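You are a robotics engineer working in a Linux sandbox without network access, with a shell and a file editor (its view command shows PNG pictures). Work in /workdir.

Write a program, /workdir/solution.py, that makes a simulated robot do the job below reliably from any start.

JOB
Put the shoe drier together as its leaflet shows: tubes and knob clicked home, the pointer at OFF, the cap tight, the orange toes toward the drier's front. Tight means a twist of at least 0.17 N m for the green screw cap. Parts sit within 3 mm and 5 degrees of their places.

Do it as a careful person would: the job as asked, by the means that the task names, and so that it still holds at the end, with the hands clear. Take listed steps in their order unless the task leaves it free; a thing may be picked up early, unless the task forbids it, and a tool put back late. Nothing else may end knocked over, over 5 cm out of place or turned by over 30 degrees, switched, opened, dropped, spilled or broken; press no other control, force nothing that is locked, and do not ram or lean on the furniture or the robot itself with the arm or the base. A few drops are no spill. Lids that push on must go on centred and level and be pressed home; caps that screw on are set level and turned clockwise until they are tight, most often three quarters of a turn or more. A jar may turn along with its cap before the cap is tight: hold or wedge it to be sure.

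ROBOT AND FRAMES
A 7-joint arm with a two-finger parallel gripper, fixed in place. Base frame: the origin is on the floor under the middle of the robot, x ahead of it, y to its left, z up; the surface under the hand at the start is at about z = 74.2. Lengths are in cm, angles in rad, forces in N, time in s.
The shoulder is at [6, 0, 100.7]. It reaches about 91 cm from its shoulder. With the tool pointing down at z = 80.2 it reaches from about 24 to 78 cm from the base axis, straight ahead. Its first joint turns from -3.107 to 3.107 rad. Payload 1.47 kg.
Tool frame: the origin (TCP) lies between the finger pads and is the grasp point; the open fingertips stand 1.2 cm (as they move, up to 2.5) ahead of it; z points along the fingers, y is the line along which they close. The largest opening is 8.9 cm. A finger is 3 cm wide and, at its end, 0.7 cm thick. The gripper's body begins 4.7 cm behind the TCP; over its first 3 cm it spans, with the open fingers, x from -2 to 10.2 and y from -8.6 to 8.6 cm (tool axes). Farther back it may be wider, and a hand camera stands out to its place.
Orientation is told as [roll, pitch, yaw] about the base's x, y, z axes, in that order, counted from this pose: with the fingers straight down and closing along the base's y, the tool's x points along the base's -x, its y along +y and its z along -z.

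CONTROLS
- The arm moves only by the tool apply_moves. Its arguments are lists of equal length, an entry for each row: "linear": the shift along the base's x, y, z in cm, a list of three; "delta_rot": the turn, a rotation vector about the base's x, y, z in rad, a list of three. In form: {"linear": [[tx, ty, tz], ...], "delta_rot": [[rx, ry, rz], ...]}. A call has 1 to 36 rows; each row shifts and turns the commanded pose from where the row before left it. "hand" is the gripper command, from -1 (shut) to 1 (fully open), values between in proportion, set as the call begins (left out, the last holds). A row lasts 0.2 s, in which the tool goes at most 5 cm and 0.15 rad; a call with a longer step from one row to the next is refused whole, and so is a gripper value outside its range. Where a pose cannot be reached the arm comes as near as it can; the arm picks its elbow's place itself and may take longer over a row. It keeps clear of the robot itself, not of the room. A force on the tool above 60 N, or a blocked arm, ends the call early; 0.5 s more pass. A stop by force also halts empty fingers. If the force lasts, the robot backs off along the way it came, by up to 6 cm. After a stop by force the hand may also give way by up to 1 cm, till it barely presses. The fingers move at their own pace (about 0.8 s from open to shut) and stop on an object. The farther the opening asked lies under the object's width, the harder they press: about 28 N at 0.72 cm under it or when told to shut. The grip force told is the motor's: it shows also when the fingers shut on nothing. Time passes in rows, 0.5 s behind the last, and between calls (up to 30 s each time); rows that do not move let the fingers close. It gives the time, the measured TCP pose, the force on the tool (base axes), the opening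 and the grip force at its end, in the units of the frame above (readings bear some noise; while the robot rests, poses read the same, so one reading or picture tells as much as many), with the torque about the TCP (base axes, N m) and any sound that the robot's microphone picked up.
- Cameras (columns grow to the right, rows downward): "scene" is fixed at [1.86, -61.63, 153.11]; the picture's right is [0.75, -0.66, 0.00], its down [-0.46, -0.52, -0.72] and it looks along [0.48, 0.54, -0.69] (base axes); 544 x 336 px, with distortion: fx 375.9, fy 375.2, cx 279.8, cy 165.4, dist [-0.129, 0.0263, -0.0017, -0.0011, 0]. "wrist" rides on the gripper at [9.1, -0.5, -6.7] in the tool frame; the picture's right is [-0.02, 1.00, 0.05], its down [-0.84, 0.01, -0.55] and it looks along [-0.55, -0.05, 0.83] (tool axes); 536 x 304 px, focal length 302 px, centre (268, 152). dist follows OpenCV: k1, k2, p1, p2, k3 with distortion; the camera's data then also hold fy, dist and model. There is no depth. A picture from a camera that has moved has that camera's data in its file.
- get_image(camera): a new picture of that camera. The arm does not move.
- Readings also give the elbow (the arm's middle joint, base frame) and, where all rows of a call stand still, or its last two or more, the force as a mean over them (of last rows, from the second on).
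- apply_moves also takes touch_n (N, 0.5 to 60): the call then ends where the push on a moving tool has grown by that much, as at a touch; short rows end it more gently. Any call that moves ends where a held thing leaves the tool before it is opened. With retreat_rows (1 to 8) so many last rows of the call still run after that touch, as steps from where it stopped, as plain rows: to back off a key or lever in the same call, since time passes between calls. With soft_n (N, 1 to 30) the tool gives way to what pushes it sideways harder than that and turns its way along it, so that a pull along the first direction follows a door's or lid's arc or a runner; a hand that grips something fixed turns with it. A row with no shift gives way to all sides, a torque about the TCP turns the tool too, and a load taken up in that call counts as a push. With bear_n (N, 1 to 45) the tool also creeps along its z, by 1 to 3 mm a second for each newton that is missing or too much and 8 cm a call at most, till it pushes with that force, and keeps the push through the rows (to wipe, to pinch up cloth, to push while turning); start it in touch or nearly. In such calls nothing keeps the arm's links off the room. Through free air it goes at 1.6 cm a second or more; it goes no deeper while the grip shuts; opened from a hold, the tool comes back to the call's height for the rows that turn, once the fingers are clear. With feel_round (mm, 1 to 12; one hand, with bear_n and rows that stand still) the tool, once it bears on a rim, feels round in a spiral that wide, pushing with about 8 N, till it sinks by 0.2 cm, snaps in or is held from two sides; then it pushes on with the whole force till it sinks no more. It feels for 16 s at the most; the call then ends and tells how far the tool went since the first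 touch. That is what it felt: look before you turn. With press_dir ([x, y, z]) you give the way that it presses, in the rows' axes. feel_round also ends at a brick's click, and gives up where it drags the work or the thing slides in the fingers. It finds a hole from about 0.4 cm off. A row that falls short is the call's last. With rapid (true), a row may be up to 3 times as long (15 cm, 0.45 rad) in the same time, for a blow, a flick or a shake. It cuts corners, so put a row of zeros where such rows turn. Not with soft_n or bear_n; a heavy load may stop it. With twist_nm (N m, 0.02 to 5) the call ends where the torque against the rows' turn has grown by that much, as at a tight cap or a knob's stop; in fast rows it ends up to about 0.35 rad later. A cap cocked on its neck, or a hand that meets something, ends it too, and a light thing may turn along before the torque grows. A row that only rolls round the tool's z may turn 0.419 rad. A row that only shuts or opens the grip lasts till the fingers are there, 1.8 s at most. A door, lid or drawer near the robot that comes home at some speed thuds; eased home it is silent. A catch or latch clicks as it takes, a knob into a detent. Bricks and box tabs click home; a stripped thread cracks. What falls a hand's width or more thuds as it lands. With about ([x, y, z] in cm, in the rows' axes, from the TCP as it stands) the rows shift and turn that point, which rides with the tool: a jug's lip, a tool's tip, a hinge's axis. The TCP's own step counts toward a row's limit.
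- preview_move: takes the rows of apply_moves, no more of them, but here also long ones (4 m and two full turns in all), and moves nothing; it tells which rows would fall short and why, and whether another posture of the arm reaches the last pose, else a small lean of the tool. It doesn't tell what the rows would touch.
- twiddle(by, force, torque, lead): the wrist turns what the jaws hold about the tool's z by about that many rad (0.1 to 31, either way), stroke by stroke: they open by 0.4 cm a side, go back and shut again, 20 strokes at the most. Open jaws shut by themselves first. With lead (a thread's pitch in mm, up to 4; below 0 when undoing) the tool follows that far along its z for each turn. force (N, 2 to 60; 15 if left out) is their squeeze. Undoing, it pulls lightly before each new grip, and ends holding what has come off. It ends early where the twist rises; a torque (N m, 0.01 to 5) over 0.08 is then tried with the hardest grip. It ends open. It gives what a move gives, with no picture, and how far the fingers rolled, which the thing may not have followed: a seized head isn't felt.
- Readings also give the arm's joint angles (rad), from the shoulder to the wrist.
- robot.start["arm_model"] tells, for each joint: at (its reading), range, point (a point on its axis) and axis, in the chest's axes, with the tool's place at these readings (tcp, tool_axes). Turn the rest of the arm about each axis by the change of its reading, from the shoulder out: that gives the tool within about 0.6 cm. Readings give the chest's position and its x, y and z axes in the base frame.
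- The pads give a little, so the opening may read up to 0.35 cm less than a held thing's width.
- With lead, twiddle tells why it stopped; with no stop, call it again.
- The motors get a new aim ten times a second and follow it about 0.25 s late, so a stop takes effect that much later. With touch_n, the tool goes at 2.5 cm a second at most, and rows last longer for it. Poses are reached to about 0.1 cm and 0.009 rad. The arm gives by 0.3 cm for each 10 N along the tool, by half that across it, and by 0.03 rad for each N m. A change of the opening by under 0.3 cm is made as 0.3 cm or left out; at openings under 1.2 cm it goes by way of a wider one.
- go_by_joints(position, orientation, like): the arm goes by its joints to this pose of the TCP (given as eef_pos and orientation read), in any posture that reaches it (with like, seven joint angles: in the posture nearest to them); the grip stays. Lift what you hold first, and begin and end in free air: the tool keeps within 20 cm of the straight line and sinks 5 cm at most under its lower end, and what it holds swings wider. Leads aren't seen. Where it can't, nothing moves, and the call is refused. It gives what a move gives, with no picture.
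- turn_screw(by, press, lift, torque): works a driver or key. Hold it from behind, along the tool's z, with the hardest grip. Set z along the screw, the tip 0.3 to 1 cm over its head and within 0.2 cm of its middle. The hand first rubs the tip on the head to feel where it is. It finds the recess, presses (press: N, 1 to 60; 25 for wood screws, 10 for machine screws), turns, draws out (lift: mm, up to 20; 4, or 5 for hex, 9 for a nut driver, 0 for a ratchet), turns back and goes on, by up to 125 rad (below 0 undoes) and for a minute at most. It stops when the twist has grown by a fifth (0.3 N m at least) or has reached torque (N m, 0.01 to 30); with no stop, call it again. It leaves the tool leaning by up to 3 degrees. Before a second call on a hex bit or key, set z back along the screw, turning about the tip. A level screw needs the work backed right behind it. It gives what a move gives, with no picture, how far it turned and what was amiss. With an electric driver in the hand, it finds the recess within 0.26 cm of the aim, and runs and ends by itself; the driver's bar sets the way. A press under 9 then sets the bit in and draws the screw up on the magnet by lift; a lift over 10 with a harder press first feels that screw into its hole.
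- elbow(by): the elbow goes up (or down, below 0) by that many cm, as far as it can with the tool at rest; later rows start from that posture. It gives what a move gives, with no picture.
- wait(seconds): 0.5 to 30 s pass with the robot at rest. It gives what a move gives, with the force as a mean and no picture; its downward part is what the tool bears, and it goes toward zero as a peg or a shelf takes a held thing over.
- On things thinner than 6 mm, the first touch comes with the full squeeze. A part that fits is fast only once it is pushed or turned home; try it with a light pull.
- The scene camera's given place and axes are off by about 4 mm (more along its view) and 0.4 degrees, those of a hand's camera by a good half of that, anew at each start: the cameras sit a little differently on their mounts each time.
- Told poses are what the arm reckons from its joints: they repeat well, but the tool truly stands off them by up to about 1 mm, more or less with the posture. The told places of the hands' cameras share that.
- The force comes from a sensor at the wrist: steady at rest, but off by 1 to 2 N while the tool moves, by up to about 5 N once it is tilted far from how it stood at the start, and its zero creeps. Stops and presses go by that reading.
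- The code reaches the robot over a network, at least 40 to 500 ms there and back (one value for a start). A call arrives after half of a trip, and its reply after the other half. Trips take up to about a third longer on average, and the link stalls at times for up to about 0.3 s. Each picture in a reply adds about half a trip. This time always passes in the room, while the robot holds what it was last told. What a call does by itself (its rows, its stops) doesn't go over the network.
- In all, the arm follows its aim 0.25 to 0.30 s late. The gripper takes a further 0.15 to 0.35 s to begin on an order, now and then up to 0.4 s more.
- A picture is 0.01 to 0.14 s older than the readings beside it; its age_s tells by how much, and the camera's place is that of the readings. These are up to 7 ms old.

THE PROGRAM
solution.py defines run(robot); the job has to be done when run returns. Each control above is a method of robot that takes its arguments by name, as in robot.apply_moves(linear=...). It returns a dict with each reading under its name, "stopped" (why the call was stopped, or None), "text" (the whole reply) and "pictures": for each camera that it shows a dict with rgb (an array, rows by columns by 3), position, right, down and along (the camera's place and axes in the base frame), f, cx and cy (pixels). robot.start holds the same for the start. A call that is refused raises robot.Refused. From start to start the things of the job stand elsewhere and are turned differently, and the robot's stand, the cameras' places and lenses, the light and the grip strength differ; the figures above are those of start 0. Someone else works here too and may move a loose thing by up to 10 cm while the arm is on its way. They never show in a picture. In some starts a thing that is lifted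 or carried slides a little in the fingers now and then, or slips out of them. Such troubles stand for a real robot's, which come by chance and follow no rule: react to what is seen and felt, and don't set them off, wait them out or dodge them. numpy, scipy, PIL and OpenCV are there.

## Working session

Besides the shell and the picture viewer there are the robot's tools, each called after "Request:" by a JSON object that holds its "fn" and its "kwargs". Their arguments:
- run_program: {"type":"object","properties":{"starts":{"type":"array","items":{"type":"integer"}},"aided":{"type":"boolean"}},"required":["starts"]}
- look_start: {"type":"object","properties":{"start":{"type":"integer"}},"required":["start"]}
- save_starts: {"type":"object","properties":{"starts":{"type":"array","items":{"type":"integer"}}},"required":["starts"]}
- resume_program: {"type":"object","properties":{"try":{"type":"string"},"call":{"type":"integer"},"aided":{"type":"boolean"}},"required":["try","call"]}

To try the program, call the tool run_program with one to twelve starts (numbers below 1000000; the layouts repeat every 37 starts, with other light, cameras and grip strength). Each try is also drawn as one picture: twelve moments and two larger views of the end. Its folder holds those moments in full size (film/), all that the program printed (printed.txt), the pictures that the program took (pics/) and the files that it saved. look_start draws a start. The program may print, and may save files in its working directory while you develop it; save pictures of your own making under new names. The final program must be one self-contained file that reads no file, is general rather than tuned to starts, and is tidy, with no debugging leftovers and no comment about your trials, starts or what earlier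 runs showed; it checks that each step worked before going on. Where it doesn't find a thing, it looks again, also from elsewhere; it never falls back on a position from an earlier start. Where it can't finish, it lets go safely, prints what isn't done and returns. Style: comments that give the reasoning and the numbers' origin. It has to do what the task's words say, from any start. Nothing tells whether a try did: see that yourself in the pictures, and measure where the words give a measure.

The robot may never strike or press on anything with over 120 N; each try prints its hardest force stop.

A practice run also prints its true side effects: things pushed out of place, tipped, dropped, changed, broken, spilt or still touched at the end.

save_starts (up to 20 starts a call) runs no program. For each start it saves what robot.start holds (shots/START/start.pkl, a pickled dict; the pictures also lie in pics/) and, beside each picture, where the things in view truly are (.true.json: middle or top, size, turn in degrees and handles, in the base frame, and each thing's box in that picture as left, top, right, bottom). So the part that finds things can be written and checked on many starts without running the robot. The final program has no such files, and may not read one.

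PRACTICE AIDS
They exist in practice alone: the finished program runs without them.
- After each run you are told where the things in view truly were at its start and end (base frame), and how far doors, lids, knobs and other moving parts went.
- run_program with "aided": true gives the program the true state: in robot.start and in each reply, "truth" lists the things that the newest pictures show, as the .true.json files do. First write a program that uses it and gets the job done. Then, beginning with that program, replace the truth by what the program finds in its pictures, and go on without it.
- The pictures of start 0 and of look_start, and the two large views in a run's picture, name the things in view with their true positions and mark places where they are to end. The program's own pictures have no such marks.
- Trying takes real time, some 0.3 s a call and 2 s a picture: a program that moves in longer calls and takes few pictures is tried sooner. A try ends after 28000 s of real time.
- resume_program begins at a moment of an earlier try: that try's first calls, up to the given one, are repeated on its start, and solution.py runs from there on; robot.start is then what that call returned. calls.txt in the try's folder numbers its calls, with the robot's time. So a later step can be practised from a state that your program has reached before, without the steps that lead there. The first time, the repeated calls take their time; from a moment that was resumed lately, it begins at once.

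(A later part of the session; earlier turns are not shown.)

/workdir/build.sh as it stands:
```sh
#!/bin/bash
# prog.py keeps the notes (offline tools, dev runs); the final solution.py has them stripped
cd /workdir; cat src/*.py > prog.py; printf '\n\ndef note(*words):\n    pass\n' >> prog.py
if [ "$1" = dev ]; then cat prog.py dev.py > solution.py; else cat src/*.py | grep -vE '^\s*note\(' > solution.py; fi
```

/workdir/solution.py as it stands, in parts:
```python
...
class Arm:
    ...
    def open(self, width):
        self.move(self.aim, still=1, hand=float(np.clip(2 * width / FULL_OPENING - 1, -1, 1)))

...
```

```bash
cd /workdir && cat src/88_hand*
```

```text
# ---------------------------------------------------------------------------------------------
# Handling one part
# ---------------------------------------------------------------------------------------------

# The seats' chamfers take a part from about 0.15 cm off, and the arm lands up to 0.1 cm off its aim. Further
# tries go mostly along the hand's x, which the camera sees worst and the fingers do not fix.
TRIES = [[(0, 0), (0, 0), (0.17, 0), (-0.17, 0)],
         [(0, 0), (0, 0.15), (0, -0.15), (0.34, 0), (-0.34, 0)],
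         [(0, 0), (0.2, 0.15), (-0.2, -0.15), (-0.2, 0.15), (0.2, -0.15)]]
CHAMFER = 0.3         # cm; a part that has sunk deeper is past its seat's mouth
PUSHES = 11, 18, 25   # N; the filter has so little play that it may rub with 15
HARDEST_PRESS = 50.0  # N; push fits take up to about 42, and the arm stops itself at 60
TIGHT = 0.45          # N m; the job asks for 0.17, and the seal alone can rub with 0.3 before the cap is down
THREAD_LEAD = 0.048   # cm for each rad


class Hand:
    """Fetches parts and fits them."""

    def __init__(self, arm, bench):
        self.arm, self.bench = arm, bench
        self.held = None   # a Part, in the tool's frame
        self.grasp = None  # the Grasp, as long as the fingers are round a part
        self.bias = 0.0    # by how much higher the fingertips feel the drier than the camera sees it

    def in_hand(self):
        return Part(self.held.kind, self.arm.tool @ self.held.pose)

    def travel(self, goal, joints=None):
        arm = self.arm
        joints = any_posture(goal) if joints is None else joints
        if joints is None:
            raise Trouble("the place is out of reach")
        for stop in self.bench.obstacles().route((arm.aim, arm.joints), (goal, joints), arm.opening, self.held):
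            arm.swing(*stop)

    def look_at_base(self):
        """A picture by which the base's pose is brought up to date: it is light, and shifts as it is worked on."""
        view = self.arm.look()
        if not self.bench.refit_base([view], [self.in_hand()] if self.held else []):
            raise Trouble("the base is no longer where it was seen")
        return view

    # ----- Taking and leaving -----

    def inspect(self, part):
        """Looks for a loose part anew, from close by: from afar the two ends of a fallen one look much alike."""
        arm, bench, middle = self.arm, self.bench, part.pose(part.kind.middle)
        obstacles, views = bench.obstacles(), []
        for poses in zip(*(round_about(middle, middle[2] + height) for height in (14, 19, 24, 30))):
            stops = [(pose, joints) for pose, joints in filter(None, map(within_reach, poses))
                     if arm.would_see(pose, middle) and obstacles.clearance(joints, FULL_OPENING) >= ROOMY]
            if stops:
                self.travel(*stops[0])
                arm.open(FULL_OPENING)
                views.append(arm.look())
        bench.unsure.discard(part)
        if len(views) < 2:  # it cannot be seen any better than it was
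            return
        bench.loose.remove(part)
        scores = bench.search(part.kind.name, 1, views, True, [part], Grid(middle - 8, middle + 8, FINE.cell))
        note("inspect", scores, len(views), scores and (bench.loose[-1].pose.t, bench.loose[-1].pose.R[:, 2]), part.pose.t, part.pose.R[:, 2])
        if max(scores, default=0) < (POSSIBLE + LIKELY) / 2:
            bench.mistaken.append(part)
            raise Trouble("from close by, it is not where it seemed to be")
        bench.unsure.discard(bench.loose[-1])

    def drag(self, part, tool, joints, shift):
        """Draws a part along its floor with the shut fingers; slowly, as it may wedge under them."""
        arm, bench = self.arm, self.bench
        arm.shut()
        self.travel(tool.raised(HOVER), joints)
        arm.glide(arm.trimmed(arm.aim), still=2)
        arm.tare()
        if arm.touch(arm.aim.raised(bench.floor_under(part) + 0.3 - lowest(arm.tool, 0.0)), 3, step=0.15):
            arm.lean(6)
        arm.move(arm.aim.shifted(shift), step=0.2, touch_n=10)
        arm.glide(arm.aim.shifted(-0.5 * unit(shift)).backed(3), step=0.5)
        bench.loose.remove(part)
        bench.loose.append(Part(part.kind, part.pose.shifted(shift)))
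        bench.unsure.add(bench.loose[-1])

    def pick(self, plan, insist):
        """With `insist`, a place just confirmed from above is trusted even if the close look is unclear."""
        arm, bench, kind, grasp = self.arm, self.bench, plan.part.kind, plan.grasp
        ready = (plan.part.pose @ grasp.hold).backed(grasp.back + 1)
        # It may have been moved a little: a slanted hand goes below its top only after seeing it in its place.
        dip = plan.part.pose(kind.vertices)[:, 2].max() + 1 - lowest(ready, grasp.opening)
        above = within_reach(ready.raised(dip)) if dip > 0 else None
        wary = above and arm.would_see(above[0], plan.part.pose(kind.middle))
        for stop in [above] * bool(wary) + [(ready, plan.pick_joints)]:
            self.travel(*stop)
            arm.open(grasp.opening)
            pose = bench.refit_loose(plan.part, arm.look())
            if pose is None and not insist:
                raise Trouble("it is no longer where it was seen")
        tool = (pose or plan.part.pose) @ grasp.hold
        arm.glide(arm.trimmed(tool.backed(grasp.back)))
        self.grasp = grasp
        if arm.touch(arm.aim.backed(-grasp.back), 6, step=0.4):
            if norm(arm.tool.t - tool.t) > 0.5:  # on the last few mm, it is the floor
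                raise Trouble("the fingers met something on their way to it")
            arm.glide(arm.aim.raised(0.1))
        self.grip()
        # The pads centre the part and square it up; only along them does the hand's small error remain.
        self.held = Part(kind, grasp.hold.inverse().shifted(arm.tool.local(tool.t) * [1, 0, 1]))
        bench.loose.remove(plan.part)
        arm.glide(arm.aim.raised(grasp.lift), step=1.0)

    def grip(self):
        self.arm.shut()
        note("grip", self.arm.opening - self.grasp.width)
        if abs(self.arm.opening - self.grasp.width) > 1.1:  # on curved flanks the pads may bear elsewhere
            raise Trouble("the fingers did not close on it as planned")

    def let_go(self):
        """Opens the fingers a little and draws them off what they are round."""
        arm, grasp = self.arm, self.grasp
        self.held = self.grasp = None
        if arm.opening < grasp.opening - 0.3:
            arm.open(max(arm.opening, grasp.width) + RELEASE)
        arm.glide(arm.aim.backed(grasp.back), step=1.0)

    def put_down(self, goal):
        """Sets the held part down on the mat."""
        arm, part = self.arm, Part(self.held.kind, goal)
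        self.travel(goal.raised(2) @ self.held.pose.inverse())
        if not arm.touch(arm.aim.raised(-3), 3, step=0.2):
            raise Trouble("the mat was not felt under it")
        self.bench.loose.append(part)
        self.bench.unsure.add(part)  # it may rock or roll as it is let go
        self.let_go()

    def set_aside(self):
        """Draws the held part out of wherever it is, and puts it on a free place."""
        arm, bench, hold = self.arm, self.bench, self.held.pose.inverse()
        arm.move(arm.aim.raised(5), step=1.0)
        obstacles, options = bench.obstacles(), []
        for state in (UPRIGHT, LYING):
            for cost, goal, drop in resting_goals(bench, self.in_hand(), state)(self.grasp):
                tool = goal @ hold
                way = obstacles.corridor([tool.raised(drop), tool, tool.backed(self.grasp.back)], arm.opening + RELEASE)
                if way:
                    options.append((cost + way[0], goal))
            if options:
                return self.put_down(min(options, key=lambda option: option[0])[1])
        raise Trouble("there is no free place to put it")

    def leave_here(self):
        """The last resort: the held part is lowered onto whatever is under it, so that it does not fall."""
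        arm = self.arm
        arm.move(arm.aim.raised(self.bench.table - arm.aim.t[2]), step=0.4, touch_n=3)
        self.let_go()

    # ----- Setting a part into its seat. `mouth` is its pose there, in the base's frame. -----

    def over(self, mouth, height, offset=(0.0, 0.0)):
        """The tool's pose that holds the part this high over the mouth, shifted along the hand's x and y."""
        tool = (self.bench.base @ mouth).raised(height) @ self.held.pose.inverse()
        return tool.shifted(offset[0] * np.cross(UP, tool.R[:, 1]) + offset[1] * tool.R[:, 1])

    def depth(self, mouth):
        return (self.bench.base @ mouth).t[2] - self.in_hand().pose.t[2]

    def gauge(self, ledge, aside):
        """Measures how the part sits in the fingers, since it may have slid or swivelled on the way.

        The slanting camera cannot tell a slide along the fingers from a shift across them, so the part is
        first lowered onto its seat's rim, which gives its height. It is set `aside` toward one finger,
        where the touch cannot swivel it.
        """
        arm, kind = self.arm, self.held.kind
        if arm.touch(arm.trimmed(self.over(ledge, 0.6, aside)), 3, step=0.15):
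            arm.glide(arm.aim.raised(0.5))
        view = self.look_at_base()
        arm.glide(arm.trimmed(self.over(ledge, -self.depth(ledge), aside)))
        if not arm.touch(arm.aim.raised(-1.8), 2.5, step=0.1):
            raise Trouble("the rim of its seat was not felt")
        note("touch", -self.depth(ledge))
        felt = view.tool @ arm.tool.inverse() @ self.in_hand().pose.raised(self.depth(ledge))
        arm.glide(arm.aim.raised(0.7))
        # The pads square up every part but the orange nozzle, whose flanks are rounded.
        skew = 0.012 if kind.name == "orange nozzle" else 0.003
        # A wide search finds a swivelled part but may be misled by shadows: it counts only if it is plainly better.
        # The round parts are so squat that their outline does not tell a swivel.
        fits = [fit_pose(felt, [view], part_matcher(kind, count=400), reaches,
                         (0.1, 0.06, 0.01, 0.003, skew if kind.round else swivel, skew), view.tool.backed(-1))
                for reaches, swivel in (((2, 2, 1.5), 0.02), ((14, 10, 7, 5, 3, 2, 1.5), 0.08))]
        fit = fits[1] if fits[1].support > fits[0].support + 0.08 else fits[0]
        note("held", np.array([f.support for f in fits]), (fit.pose.t - felt.t)[:3] @ view.tool.R[:, :2], rot_vector(fit.pose.R @ felt.R.T) @ view.tool.R[:, 1])
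        pose = with_pointer(kind, fit.pose if fit.support > 0.6 else felt, [view])
        self.held = Part(kind, view.tool.inverse() @ pose)

    def sink(self, mouth, depth):
        """Lowers the part for as long as it gets on, and tells whether that is this deep."""
        arm, reached, pushes = self.arm, 0.0, list(PUSHES)
        enough = max(depth - 0.2, 0.6 * depth)
        while True:
            arm.touch(arm.aim.raised(self.depth(mouth) - depth - 0.5), 5, step=0.15)
            note("sink", self.depth(mouth) - depth, ((self.in_hand().pose.t - (self.bench.base @ mouth).t) * [1, 1, 0]) @ arm.tool.R[:, :2], pushes[0])
            gain, reached = self.depth(mouth) - reached, self.depth(mouth)
            if reached > enough:
                return True
            if gain < CHAMFER < reached and len(pushes) > 1:  # it is in the hole, and merely tight
                pushes.pop(0)
            elif gain < 0.07:
                return False
            for _ in range(pushes[0] // 3):  # the chamfer or the hole guides it; each step adds some 3 N
                if self.depth(mouth) < enough:
                    arm.lean(pushes[0], pliant=True)

    def insert(self, step, goal):
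        arm, bench = self.arm, self.bench
        mouth, ledge = (Pose(bench.base.R.T @ goal.R, bench.seat(step, z).t) for z in (step.mouth, step.rim))
        # A dark foot is held toward the camera, so that it shows against the white top and not against its hole.
        # The cap has 0.45 cm of play round the cedar block.
        aside = (0.9 if step.rim == 0 else 0.0, 1.0 if step.name == "cap" else 0.6)
        high = self.over(ledge, 3.0, aside)
        self.travel(high if any_posture(high) is not None else self.over(ledge, HOVER, aside))
        for offsets in TRIES:
            self.look_at_base()
            self.gauge(ledge, aside)
            if norm(rot_vector(self.over(ledge, 0).R @ arm.tool.R.T)) > 0.5:  # from afar, the pointer was misjudged
                self.travel(self.over(ledge, 3.0))
            arm.glide(arm.trimmed(self.over(ledge, 0.5)), still=2)
            arm.tare()
            self.look_at_base()
            for again, offset in enumerate(offsets):
                start = arm.trimmed(self.over(mouth, 0.35, offset))  # trimmed by where the last try landed
                if again:
                    arm.glide(arm.aim.raised(max(0.4, start.t[2] + 0.2 - arm.aim.t[2])), step=0.5)
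                if not arm.touch(start, 4, step=0.2) and self.sink(mouth, (step.mouth - step.stop) * bench.scale):
                    return
            arm.glide(arm.aim.raised(self.depth(ledge) + HOVER), step=0.5)
            arm.glide(arm.trimmed(self.over(ledge, HOVER, aside)))
        raise Trouble("it does not go into its seat")

    # ----- Making it fast -----

    def snapped(self):
        """A catch snaps as it takes, and pops if it comes off again."""
        return [sound for sound in self.arm.sounds if sound in ("snap", "pop")][-1:] == ["snap"]

    def poise(self, step):
        """Brings the shut fingers over the step's part. Gives the tool's pose in which they touch it if it is home."""
        arm, bench = self.arm, self.bench
        top = bench.base(bench.seat(step, step.home).t) + bench.kinds[step.name].height * UP
        tool, joints = pressing_pose(top, bench.obstacles(but=step), arm.aim, spins=step.name == "knob")
        self.travel(tool.raised(HOVER), joints)
        arm.shut()
        arm.tare()
        return tool

    def touch_top(self, tool):
        """How far the part under the poised fingers stands proud of its home; -inf if none is felt."""
        arm = self.arm
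        felt = arm.touch(arm.trimmed(tool.raised(-0.6)), 3, step=0.15)
        proud = arm.tool.t[2] - tool.t[2] if felt else -math.inf
        note("top", proud)
        arm.glide(arm.aim.raised(3))
        return proud

    def feels_seated(self, step, height):
        """Whether the step's part is there, and no higher than this."""
        return -0.3 < self.touch_top(self.poise(step)) - self.bias < (height - step.home) * self.bench.scale + 0.27

    def press(self, step):
        """Pushes on the part's top, harder and harder, until it snaps in.

        The first 15 N or so come in one go: under a light push, the loose knob can rattle round on its shaft.
        """
        arm, tool = self.arm, self.poise(step)
        contact = arm.trimmed(tool.raised((step.stop - step.home) * self.bench.scale))
        arm.glide(pushed(contact, -0.5))
        arm.touch(pushed(contact, 1.3), 30, step=0.5)
        for _ in range(20):
            if self.snapped() or not 3 < arm.force[2] < HARDEST_PRESS - 2:
                break
            arm.lean(HARDEST_PRESS)
        note("pressed", arm.force.round(), arm.sounds)
        arm.glide(pushed(contact, -0.5), step=0.5, still=2)
        proud = self.touch_top(tool)
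        if not self.snapped() or abs(proud) > 0.6:
            raise Trouble("it did not click home")
        self.bias = np.clip(proud, -0.25, 0.25)

    def straddle(self, step, tips):
        """Brings the upright, open fingers round the step's round part, their tips this high over its foot."""
        arm, (kind, pose) = self.arm, self.bench.fitted_part(step)
        width = 2 * kind.sections[0, 1]
        tool = Pose(rot_z(hand_yaw(arm.aim)) @ TOOL_DOWN, pose.t).raised(tips + tip_ahead(width))
        self.grasp = Grasp(0, None, 0, width, width + RELEASE, kind.height - tips + 1.5, 0)
        arm.open(width + RELEASE)
        arm.glide(arm.trimmed(tool.raised(arm.tool.t[2] - tool.t[2])))
        if arm.touch(arm.trimmed(tool), 6, step=0.4):
            raise Trouble("the fingers met something on their way to it")

    def room_to_turn(self, step, sign):
        """How far the upright hand can turn about the step's part, clockwise (sign -1) or the other way."""
        arm, obstacles = self.arm, self.bench.obstacles(but=step)

        def free(turn):
            joints = arm.joints - sign * turn * np.eye(7)[6]  # the last joint turns against the hand's yaw
            inward = abs(joints[6]) < max(1.7, abs(arm.joints[6]))
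            return inward and obstacles.clearance(joints, self.grasp.opening) > 0.1

        return max(itertools.takewhile(free, np.arange(0.1, 4.7, 0.1)), default=0.0)

    def pointer_error(self, step):
        """By how much the knob's pointer is turned from OFF, as seen from just over the knob."""
        if self.arm.opening < 3:  # nearly shut fingers hide the knob
            self.arm.open(4)
        view = self.look_at_base()
        error = pointer_turn(*self.bench.fitted_part(step), [view])
        note("pointer", error and np.degrees(error))
        if error is None:
            raise Trouble("its pointer is not to be seen")
        return error

    def point_knob(self, step):
        """Turns the knob to OFF. That has to be done while it sits loose: once clicked home, it no longer turns."""
        arm = self.arm
        for tolerance in np.radians([1.5, 2, 2.5, 3.5]):
            error = self.pointer_error(step)
            if abs(error) < tolerance:
                return
            self.straddle(step, 0.5)
            if abs(arm.joints[6] + error) > JOINT_HIGH[6]:  # the last joint would come to its end: begin farther back
                arm.glide(arm.aim.turned(error * UP, arm.aim.t))
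            self.grip()
            arm.glide(arm.aim.turned(-error * UP, arm.aim.t), turn=0.05)
            self.let_go()
        raise Trouble("its pointer does not stay at OFF")

    def screw(self, step):
        """Screws the cap down stroke by stroke, and tightens it."""
        arm = self.arm
        self.straddle(step, 0.75)
        clockwise = self.room_to_turn(step, -1)
        stroke = min(clockwise + self.room_to_turn(step, 1), 3.0)
        if stroke < 0.5:
            raise Trouble("there is no room to turn it")
        start = arm.aim.turned(max(0.0, stroke - clockwise) * UP, arm.aim.t)
        for _ in range(math.ceil(20 / stroke)):  # the thread is less than two turns long
            arm.glide(start, still=2)
            arm.tare()
            self.grip()
            arm.lean(7)
            end = arm.aim.turned(-stroke * UP, arm.aim.t).raised(-THREAD_LEAD * stroke)
            if arm.move(end, turn=0.1, twist_nm=0.1) and self.tighten():
                break
            arm.open(self.grasp.opening)
        else:
            raise Trouble("it does not get tight")
        self.let_go()
        if not self.feels_seated(step, step.home):
            raise Trouble("it is tight but not down")

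    def tighten(self):
        """Turns on in small steps, as a stopped stroke springs back. Pushing down keeps the base from turning along."""
        arm, twists = self.arm, []
        for _ in range(3):
            arm.lean(14)
        while len(twists) < 40 and max(twists, default=0) < TIGHT:
            arm.glide(arm.aim.turned(-0.015 * UP, arm.tool.t), still=2)
            twists.append(arm.twist)
        note("twists", np.array(twists))
        return twists[-1] >= TIGHT or np.mean(twists[-4:]) > 0.21  # pads that slip short of TIGHT have done enough
```

```bash
cd /workdir && cat src/90_job*; cat dev.py
```

```text
# ---------------------------------------------------------------------------------------------
# The job
# ---------------------------------------------------------------------------------------------

PATIENCE = 8   # so many troubles with one step, and the job is given up
AWKWARD = 8.0  # a plan that costs more has a weak grip or little room: two easy moves may be better
DETOUR = 3.0   # the cost of such a second move


class Job:
    def __init__(self, robot):
        self.arm = Arm(robot)
        self.bench = self.hand = None
        self.todo, self.flaws = list(STEPS), []
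        self.upset = set()  # kinds of which one may have fallen
        # A fit to a picture that shows too little can fail numerically; that too is a reason to look again.
        self.mishaps = (Trouble, robot.Refused, ValueError, IndexError, cv2.error)
        self.failed = []    # tool poses of this step's grasps that came to nothing

    def take_stock(self, views):
        """Finds the loose parts and the clutter; looks from more places if a part is missing."""
        bench, steps = self.bench, [step for step in self.todo if step not in self.bench.fitted]
        if not bench.find_parts(views, steps, self.upset):
            views = views + survey(self.arm, azimuth(bench.base.t), WIDER_RINGS)
            bench.find_parts(views, steps, self.upset)
        bench.map_clutter(views)
        note("stock", [(k.name, p.t.round(1).tolist(), round(p.tilt, 1)) for k, p in bench.loose])

    def find_drier(self, views):
        """Finds the base again, wherever it may have been moved."""
        bench = self.bench
        if bench.refit_base(best_views(views, bench.base.t) or views):
            return
        known, bench.base = bench.base, search_base(views, bench.base.t, bench.base.t[2], [bench.scale])[0]
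        if not bench.refit_base(best_views(views, bench.base.t) or views):
            bench.base = known
            raise Trouble("the drier's base is not to be seen")

    def check_nozzles(self):
        """Looks at the drier from all sides. Only the nozzles are not held fast, so only they can have come off."""
        bench = self.bench
        views = views_from(self.arm, round_about(bench.base.t, SAFE_HEIGHT + 6))
        self.find_drier(views)
        for step in [step for step in bench.fitted if "nozzle" in step.name]:
            if not bench.looks_seated(step, views):
                self.forget(step)
        return views

    def forget(self, step):
        """The step's part is not in its seat after all."""
        del self.bench.fitted[step]
        self.todo = [other for other in STEPS if other in self.todo or other is step]
        self.upset.add(step.name)

    def recover(self, turn):
        """After a trouble nothing is taken for granted: everything is looked for anew, `turn` rad farther round."""
        arm, bench = self.arm, self.bench
        self.free_hand()
        views = survey(arm, azimuth(bench.base.t) + turn, RINGS)
        self.find_drier(views)
        views += self.check_nozzles()
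        for step in self.todo[:1]:  # its part may sit in the seat, if only by having dropped into it
            bench.fitted[step] = step.stop
            if not (bench.looks_seated(step, views[-4:])
                    and ("nozzle" in step.name or self.hand.feels_seated(step, step.stop))):
                self.forget(step)
        self.take_stock(views)

    def plan(self, part, goals):
        bench = self.bench

        def penalty(grasp):
            tool = part.pose @ grasp.hold
            return 1.5 * sum(norm(tool.t - bad.t) < 1 and norm(rot_vector(tool.R @ bad.R.T)) < 0.3
                             for bad in self.failed)

        options = [grasp._replace(cost=grasp.cost + penalty(grasp))
                   for grasp in grasps(part, bench.scale, bench.floor_under(part))]
        return choose(sorted(options, key=lambda g: g.cost), bench.obstacles(but=part), part, goals, self.arm.joints)

    def take(self, plan, insist):
        note("PLAN", plan.part.kind.name, plan.goal.t[2] > self.bench.table + 1.7 and plan.goal.tilt < 1, plan.cost, plan.grasp.cost, np.degrees(plan.grasp.lean))
        self.failed.append(plan.part.pose @ plan.grasp.hold)
        self.hand.pick(plan, insist)

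    def rearrange(self, parts, insist):
        """Stands one of these parts up on a free place; failing that, lays or drags it where it is easier to take."""
        plans = []
        for state in (UPRIGHT, LYING):
            if all(plan.cost > AWKWARD for plan in plans):
                plans += filter(None, (self.plan(part, resting_goals(self.bench, part, state)) for part in parts))
        if plans:
            plan = min(plans, key=lambda p: p.cost + DETOUR * (p.goal.tilt > 0.3))
            self.take(plan, insist)
            return self.hand.put_down(plan.goal)
        for part in parts:
            plan = drag_plan(self.bench, part)
            if plan:
                note("DRAG", plan[2], plan[0].R[:, 2])
                return self.hand.drag(part, *plan)
        raise Trouble("there is no way to take it")

    def fetch(self, step, insist):
        """Takes a part for the step so that it can be fitted, and gives its pose in the seat.

        One that has fallen over, stands far out or is hemmed in is rearranged first.
        """
        bench = self.bench
        for _ in range(10):
            parts = sorted((part for part in bench.loose if part.kind.name == step.name), key=lambda p: p.pose.tilt)
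            if not parts:
                raise Trouble("it is not to be seen")
            unsure, goals = [part for part in parts if part in bench.unsure], fitting_goals(self.arm, bench, step)
            plans = [self.plan(part, goals) for part in parts if part.pose.tilt < 0.3 and part not in unsure]
            if any(plans):
                plan = min(filter(None, plans), key=lambda p: p.cost)
                self.take(plan, insist)
                return plan.goal
            if unsure:
                self.hand.inspect(unsure[0])
            else:
                self.rearrange(parts, insist)
        raise Trouble("there is no grasp that reaches its seat")

    def install(self, step, insist):
        bench, hand = self.bench, self.hand
        if step not in bench.fitted:
            goal = self.fetch(step, insist)
            self.arm.sounds.clear()
            hand.insert(step, goal)
            bench.fitted[step] = step.stop
            hand.let_go()
            if not bench.looks_seated(step, [hand.look_at_base()]):
                raise Trouble("it is not seen in its seat")
        if step.name == "knob" and not hand.snapped():
            hand.point_knob(step)
        if step.name in SNAPPING:
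            hand.press(step)
        if step.name == "knob" and abs(hand.pointer_error(step)) > np.radians(5):
            self.flaws.append("the pointer at OFF")  # the light base would come up with the knob: it has to stay
        if step.name == "cap":
            hand.screw(step)
        bench.fitted[step] = step.home

    def free_hand(self):
        """Leaves the hand empty and open, high over the table."""
        arm, hand = self.arm, self.hand
        try:
            if hand.held:
                arm.shut()
                if arm.opening > 0.5:
                    hand.set_aside()
        except self.mishaps:
            if hand.held and arm.opening > 0.5:
                hand.leave_here()
        if hand.grasp:
            hand.let_go()
        rise(arm)
        arm.open(FULL_OPENING)

    def work(self):
        self.bench, views = find_base(self.arm)
        self.hand = Hand(self.arm, self.bench)
        self.take_stock(views)
        troubles = 0
        for _ in range(4 * PATIENCE):
            try:
                if troubles:
                    self.recover(0.12 * (troubles % 3 - 1))
                while self.todo:
                    self.install(self.todo[0], insist=troubles > 1)
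                    self.todo.pop(0)
                    troubles, self.failed = 0, []
                self.free_hand()
                self.check_nozzles()
                if not self.todo:
                    return
                raise Trouble("it has come off again")
            except self.mishaps as trouble:
                print(f"{self.todo[0].name if self.todo else 'last look'}: {trouble}")
                note("TROUBLE", trouble if isinstance(trouble, Trouble) else __import__("traceback").format_exc()[-600:])
                troubles += 1
                self.upset.update(step.name for step in self.todo[:1])
                if troubles == PATIENCE:
                    break
        self.free_hand()


def run(robot):
    job = Job(robot)
    try:
        job.work()
    except job.mishaps as trouble:
        print(trouble)
    left = job.flaws + [step.name for step in job.todo]
    print("Not done: " + ", ".join(left) if left else "The shoe drier is put together.")


# ======== dev hooks ========
import pickle as _pk, traceback as _tb, time as _tm
np.set_printoptions(precision=3, suppress=True, linewidth=220)
_LOG = []; _TXT = []; _ST = {}
_SKIP = ('time','eef_pos','orientation','wrist_force','torque','gripper_width','grasp_force','joint angles','elbow','chest position','chest axes',"joints allow a turn about the tool's z of",'mean force','stopped','stops so far')
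def note(*w):
    _TXT.append('# ' + ' '.join('%.3f' % x if isinstance(x, (float, np.floating)) else str(x) for x in w))
class _Spy:
    def __init__(s, r): s._r = r; s.start = r.start; s.Refused = r.Refused; s.last = r.start; s.n = 0
    def __getattr__(s, name):
        def call(**kw):
            try: r = getattr(s._r, name)(**kw)
            except s._r.Refused as e:
                _TXT.append('# REFUSED %s %s %s' % (name, e, kw if name != 'apply_moves' else '')); raise
            s.n += 1
            if name == 'get_image':
                j = _ST.get('job'); b = j and j.bench
                p = dict(r['pictures'][kw['camera']]); p['rgb'] = cv2.imencode('.png', p['rgb'])[1]
                _LOG.append(dict(n=s.n, pic=p, reading={k: v for k, v in s.last.items() if k not in ('pictures', 'truth')}, truth=r.get('truth'),
                                 held=j and j.hand and j.hand.held and (j.hand.held.kind.name, j.hand.held.pose.R, j.hand.held.pose.t), base=b and (b.base.R, b.base.t, b.scale),
                                 parts=b and [(k.name, q.R, q.t) for k, q in b.parts()], lens=j and (j.arm.lens.error.copy(), j.arm.lens.gain.copy())))
                _TXT.append('  %d look[%d]' % (s.n, len(_LOG) - 1))
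            elif 'eef_pos' in r:
                s.last = r
                ex = [l for l in r['text'].split('\n') if l.split(':')[0] not in _SKIP and not l.startswith('stopped')]
                _TXT.append('  %d %s %s t=%s p=%s o=%s F=%s mF=%s T=%s w=%s j7=%s ez=%s %s %s' % (s.n, name[:5], {k: v for k, v in kw.items() if np.ndim(v) == 0}, r['time'], r['eef_pos'], r['orientation'], r['wrist_force'], r.get('mean force'), r['torque'], r['gripper_width'], r['joint angles'][6], r['elbow'][2], (r['stopped'] or '')[:110], ex or ''))
            return r
        return call
_run = run; _init = Job.__init__
def _i(self, robot):
    _init(self, robot); _ST['job'] = self
Job.__init__ = _i
def run(robot):
    t0 = _tm.process_time()
    try: _run(_Spy(robot))
    except Exception: print(_tb.format_exc()[-700:]); _TXT.append(_tb.format_exc())
    note('cpu', _tm.process_time() - t0)
    open('trace.txt', 'w').write('\n'.join(_TXT) + '\n'); _pk.dump(_LOG, open('log.pkl', 'wb'))
```

```bash
cd /workdir && ./build.sh dev && cat dev_up.py >> solution.py && python3 -c "import ast;ast.parse(open('solution.py').read())" && echo ok
```

```text
ok
```

Request:
{"fn": "run_program", "kwargs": {"starts": [19,20,29,33], "aided": true}}

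```text
start 19: the program ran to its end; ended at 559 s after 315 calls; force stops 0; side effects: none; picture: runs/029_start19/film.png
truly, at the start (base frame, cm): shoe drier base middle [33.2, 45.4, 76.5], turned -139.0 degrees; orange shoe nozzle middle [20.7, 75.1, 77.1], turned 48.0 degrees; blue glove nozzle middle [18.7, 50.4, 76.9], turned 97.0 degrees; orange shoe nozzle middle [22.4, 32.9, 77.1], turned -19.0 degrees; blue glove nozzle middle [52.4, 47.0, 76.9], turned -108.0 degrees; air filter middle [45.3, 19.7, 76.7], turned 139.0 degrees; cedar scent block middle [1.9, 44.2, 74.8], turned -46.0 degrees; long air tube middle [14.1, 69.1, 80.4], turned -26.0 degrees; short air tube middle [5.8, 73.1, 78.1], turned -26.0 degrees; long air tube middle [55.8, 32.3, 80.4], turned 140.0 degrees; short air tube middle [62.9, 26.3, 78.1], turned 140.0 degrees; green screw cap middle [5.3, 53.5, 76.3], turned -48.0 degrees; black timer knob middle [52.3, 11.8, 75.8], turned 18.0 degrees; packing insert middle [53.9, 22.8, 74.1], turned -40.0 degrees; air freshener can middle [66.5, 45.8, 83.9], turned 52.0 degrees
truly, at the end (base frame, cm): shoe drier base middle [33.2, 45.4, 76.5], turned -139.0 degrees; orange shoe nozzle middle [37.6, 29.9, 74.9], turned 178.0 degrees; blue glove nozzle middle [18.7, 50.4, 76.9], turned 97.0 degrees; orange shoe nozzle middle [22.4, 32.9, 77.1], turned -19.0 degrees; blue glove nozzle middle [13.5, 42.6, 76.9], turned -100.0 degrees; air filter middle [45.3, 19.7, 76.7], turned 139.0 degrees; cedar scent block middle [1.8, 44.2, 74.8], turned -46.0 degrees; long air tube middle [14.1, 69.1, 80.4], turned -26.0 degrees; short air tube middle [5.8, 73.1, 78.1], turned -26.0 degrees; long air tube middle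 [55.8, 32.3, 80.4], turned 140.0 degrees; short air tube middle [62.9, 26.3, 78.1], turned 140.0 degrees; green screw cap middle [5.3, 53.5, 76.3], turned -48.0 degrees; black timer knob middle [52.3, 11.8, 75.8], turned 18.0 degrees; packing insert middle [53.9, 22.8, 74.1], turned -40.0 degrees
truly, parts that move: card box left lid wing turns from 90 (shut) to 0 (open) degrees: 0 at the start, 0 to 0 on the way, 0 at the end; card box left back ear turns from 90 (shut) to 0 (open) degrees: 0 at the start, 0 to 0 on the way, 0 at the end; card box lid flap turns from 90 (shut) to 0 (open) degrees: 0 at the start, 0 to 0 on the way, 0 at the end
practice over
Not done: cedar, filter, knob, cap, short tube, short tube, long tube, long tube, blue nozzle, blue nozzle, orange nozzle, orange nozzle

start 20: the program ran to its end; ended at 796 s after 389 calls; force stops 1, the hardest at 82 N; side effects: none; picture: runs/029_start20/film.png
truly, at the start (base frame, cm): shoe drier base middle [41.9, 34.9, 76.7], turned -44.0 degrees; orange shoe nozzle middle [18.0, 74.0, 77.3], turned -105.0 degrees; blue glove nozzle middle [50.6, 44.7, 77.1], turned 140.0 degrees; orange shoe nozzle middle [25.5, 36.2, 77.3], turned 175.0 degrees; blue glove nozzle middle [42.6, -1.6, 77.1], turned 27.0 degrees; air filter middle [9.8, 51.0, 77.0], turned 123.0 degrees; cedar scent block middle [35.7, 59.7, 75.0], turned 125.0 degrees; long air tube middle [62.8, 14.1, 80.7], turned 124.0 degrees; short air tube middle [23.9, 60.1, 78.3], turned -58.0 degrees; long air tube middle [57.5, 21.9, 80.7], turned -55.0 degrees; short air tube middle [29.0, 52.1, 78.3], turned 123.0 degrees; green screw cap middle [46.8, 6.7, 76.5], turned -141.0 degrees; black timer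 knob middle [13.9, 44.7, 76.1], turned -124.0 degrees; packing insert middle [53.0, 13.1, 74.3], turned -56.0 degrees
truly, at the end (base frame, cm): shoe drier base middle [37.2, 33.3, 76.7], turned -44.0 degrees; orange shoe nozzle middle [18.0, 74.0, 77.3], turned -105.0 degrees; blue glove nozzle middle [21.9, 33.0, 74.4], turned 177.0 degrees; orange shoe nozzle middle [31.8, 22.7, 77.3], turned 42.0 degrees; blue glove nozzle middle [42.6, -1.6, 77.1], turned 27.0 degrees; air filter middle [9.8, 51.0, 77.0], turned 123.0 degrees; cedar scent block middle [35.7, 59.7, 75.0], turned 125.0 degrees; long air tube middle [62.8, 14.1, 80.7], turned 124.0 degrees; short air tube middle [23.9, 60.1, 78.3], turned -58.0 degrees; long air tube middle [57.5, 21.9, 80.7], turned -55.0 degrees; short air tube middle [-1.4, 59.0, 77.6], turned -173.0 degrees; green screw cap middle [46.8, 6.7, 76.5], turned -141.0 degrees; black timer knob middle [13.9, 44.7, 76.1], turned -124.0 degrees; laundry detergent middle [-6.5, 75.4, 87.6], turned 54.0 degrees; packing insert middle [19.1, 51.4, 74.3], turned -57.0 degrees
truly, parts that move: card box left lid wing turns from 90 (shut) to 0 (open) degrees: 0 at the start, 0 to 0 on the way, 0 at the end; card box left back ear turns from 90 (shut) to 0 (open) degrees: 0 at the start, 0 to 0 on the way, 0 at the end; card box lid turns from 90 (shut) to 0 (open) degrees: 0 at the start, 0 to 0 on the way, 0 at the end; card box lid flap turns from 90 (shut) to 0 (open) degrees: 0 at the start, 0 to 0 on the way, 0 at the end
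practice over
Not done: cedar, filter, knob, cap, short tube, short tube, long tube, long tube, blue nozzle, blue nozzle, orange nozzle, orange nozzle

start 29: the program ran to its end; ended at 397 s after 215 calls; force stops 0; side effects: none; picture: runs/029_start29/film.png
truly, at the start (base frame, cm): shoe drier base middle [37.0, 44.5, 78.0], turned 176.0 degrees; orange shoe nozzle middle [5.9, 58.1, 79.6], turned -34.0 degrees; blue glove nozzle middle [26.2, 31.6, 78.5], turned -101.0 degrees; orange shoe nozzle middle [36.9, 9.0, 78.7], turned 178.0 degrees; blue glove nozzle middle [30.7, 27.2, 78.5], turned 23.0 degrees; air filter middle [41.4, 20.7, 78.3], turned 124.0 degrees; cedar scent block middle [7.1, 77.6, 76.2], turned -51.0 degrees; long air tube middle [62.3, 22.3, 82.4], turned -56.0 degrees; short air tube middle [20.2, 60.9, 79.8], turned 146.0 degrees; long air tube middle [56.5, 30.9, 82.4], turned 126.0 degrees; short air tube middle [11.6, 66.6, 79.8], turned -34.0 degrees; green screw cap middle [10.7, 43.5, 77.9], turned 55.0 degrees; black timer knob middle [46.1, 11.5, 77.3], turned 168.0 degrees; packing insert middle [51.5, 21.3, 75.4], turned -56.0 degrees
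truly, at the end (base frame, cm): shoe drier base middle [37.0, 44.5, 78.0], turned 176.0 degrees; orange shoe nozzle middle [8.8, 60.4, 78.4], turned -48.0 degrees; blue glove nozzle middle [26.4, 31.4, 78.5], turned -97.0 degrees; orange shoe nozzle middle [16.9, 33.6, 78.7], turned 113.0 degrees; blue glove nozzle middle [30.7, 27.2, 78.5], turned 23.0 degrees; air filter middle [41.4, 20.7, 78.3], turned 124.0 degrees; cedar scent block middle [7.1, 77.6, 76.2], turned -51.0 degrees; long air tube middle [62.3, 22.3, 82.4], turned -56.0 degrees; short air tube middle [-10.2, 65.3, 75.7], turned -147.0 degrees; long air tube middle [56.5, 30.9, 82.4], turned 126.0 degrees; short air tube middle [11.6, 66.6, 79.8], turned -32.0 degrees; green screw cap middle [10.7, 43.5, 77.9], turned 55.0 degrees; black timer knob middle [46.1, 11.5, 77.3], turned 168.0 degrees; packing insert middle [51.5, 21.3, 75.4], turned -56.0 degrees
truly, parts that move: card box left lid wing turns from 90 (shut) to 0 (open) degrees: 0 at the start, 0 to 0 on the way, 0 at the end; card box left back ear turns from 90 (shut) to 0 (open) degrees: 0 at the start, 0 to 0 on the way, 0 at the end; card box lid flap turns from 90 (shut) to 0 (open) degrees: 0 at the start, 0 to 0 on the way, 0 at the end; card box lid turns from 90 (shut) to 0 (open) degrees: 0 at the start, 0 to 0 on the way, 0 at the end
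practice over
Not done: cedar, filter, knob, cap, short tube, short tube, long tube, long tube, blue nozzle, blue nozzle, orange nozzle, orange nozzle

start 33: the program ran to its end; ended at 368 s after 187 calls; force stops 0; side effects: none; picture: runs/029_start33/film.png
truly, at the start (base frame, cm): shoe drier base middle [52.4, -10.4, 76.4], turned -43.0 degrees; orange shoe nozzle middle [73.2, 22.4, 77.1], turned -175.0 degrees; blue glove nozzle middle [32.3, -2.3, 76.8], turned -114.0 degrees; orange shoe nozzle middle [60.4, -28.0, 77.1], turned -117.0 degrees; blue glove nozzle middle [67.0, -39.2, 76.8], turned -16.0 degrees; air filter middle [32.5, -31.4, 76.7], turned 95.0 degrees; cedar scent block middle [67.3, 21.5, 74.8], turned -19.0 degrees; long air tube middle [49.7, -39.3, 80.4], turned 95.0 degrees; short air tube middle [48.9, -30.0, 78.0], turned -85.0 degrees; long air tube middle [57.9, 18.1, 80.4], turned -82.0 degrees; short air tube middle [56.4, 27.3, 78.0], turned 98.0 degrees; green screw cap middle [41.6, 16.7, 76.3], turned -62.0 degrees; black timer knob middle [35.7, -40.0, 75.8], turned 117.0 degrees; packing insert middle [40.8, -35.4, 74.1], turned -85.0 degrees; laundry detergent middle [28.2, -65.1, 87.5], turned 100.0 degrees
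truly, at the end (base frame, cm): shoe drier base middle [52.4, -10.4, 76.4], turned -43.0 degrees; orange shoe nozzle middle [42.0, 45.9, 77.1], turned -172.0 degrees; blue glove nozzle middle [32.3, -2.3, 76.8], turned -114.0 degrees; orange shoe nozzle middle [60.4, -28.0, 77.1], turned -117.0 degrees; blue glove nozzle middle [67.0, -39.2, 76.8], turned -16.0 degrees; cedar scent block middle [67.3, 21.5, 74.8], turned -19.0 degrees; long air tube middle [57.9, 18.1, 80.4], turned -82.0 degrees; short air tube middle [56.4, 27.3, 78.0], turned 98.0 degrees; green screw cap middle [41.6, 16.7, 76.3], turned -62.0 degrees; packing insert middle [48.7, 21.4, 74.1], turned -81.0 degrees
truly, parts that move: card box left lid wing turns from 90 (shut) to 0 (open) degrees: 0 at the start, 0 to 0 on the way, 0 at the end; card box left back ear turns from 90 (shut) to 0 (open) degrees: 0 at the start, 0 to 0 on the way, 0 at the end; card box lid flap turns from 90 (shut) to 0 (open) degrees: 0 at the start, 0 to 0 on the way, 0 at the end
practice over
Not done: cedar, filter, knob, cap, short tube, short tube, long tube, long tube, blue nozzle, blue nozzle, orange nozzle, orange nozzle
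```

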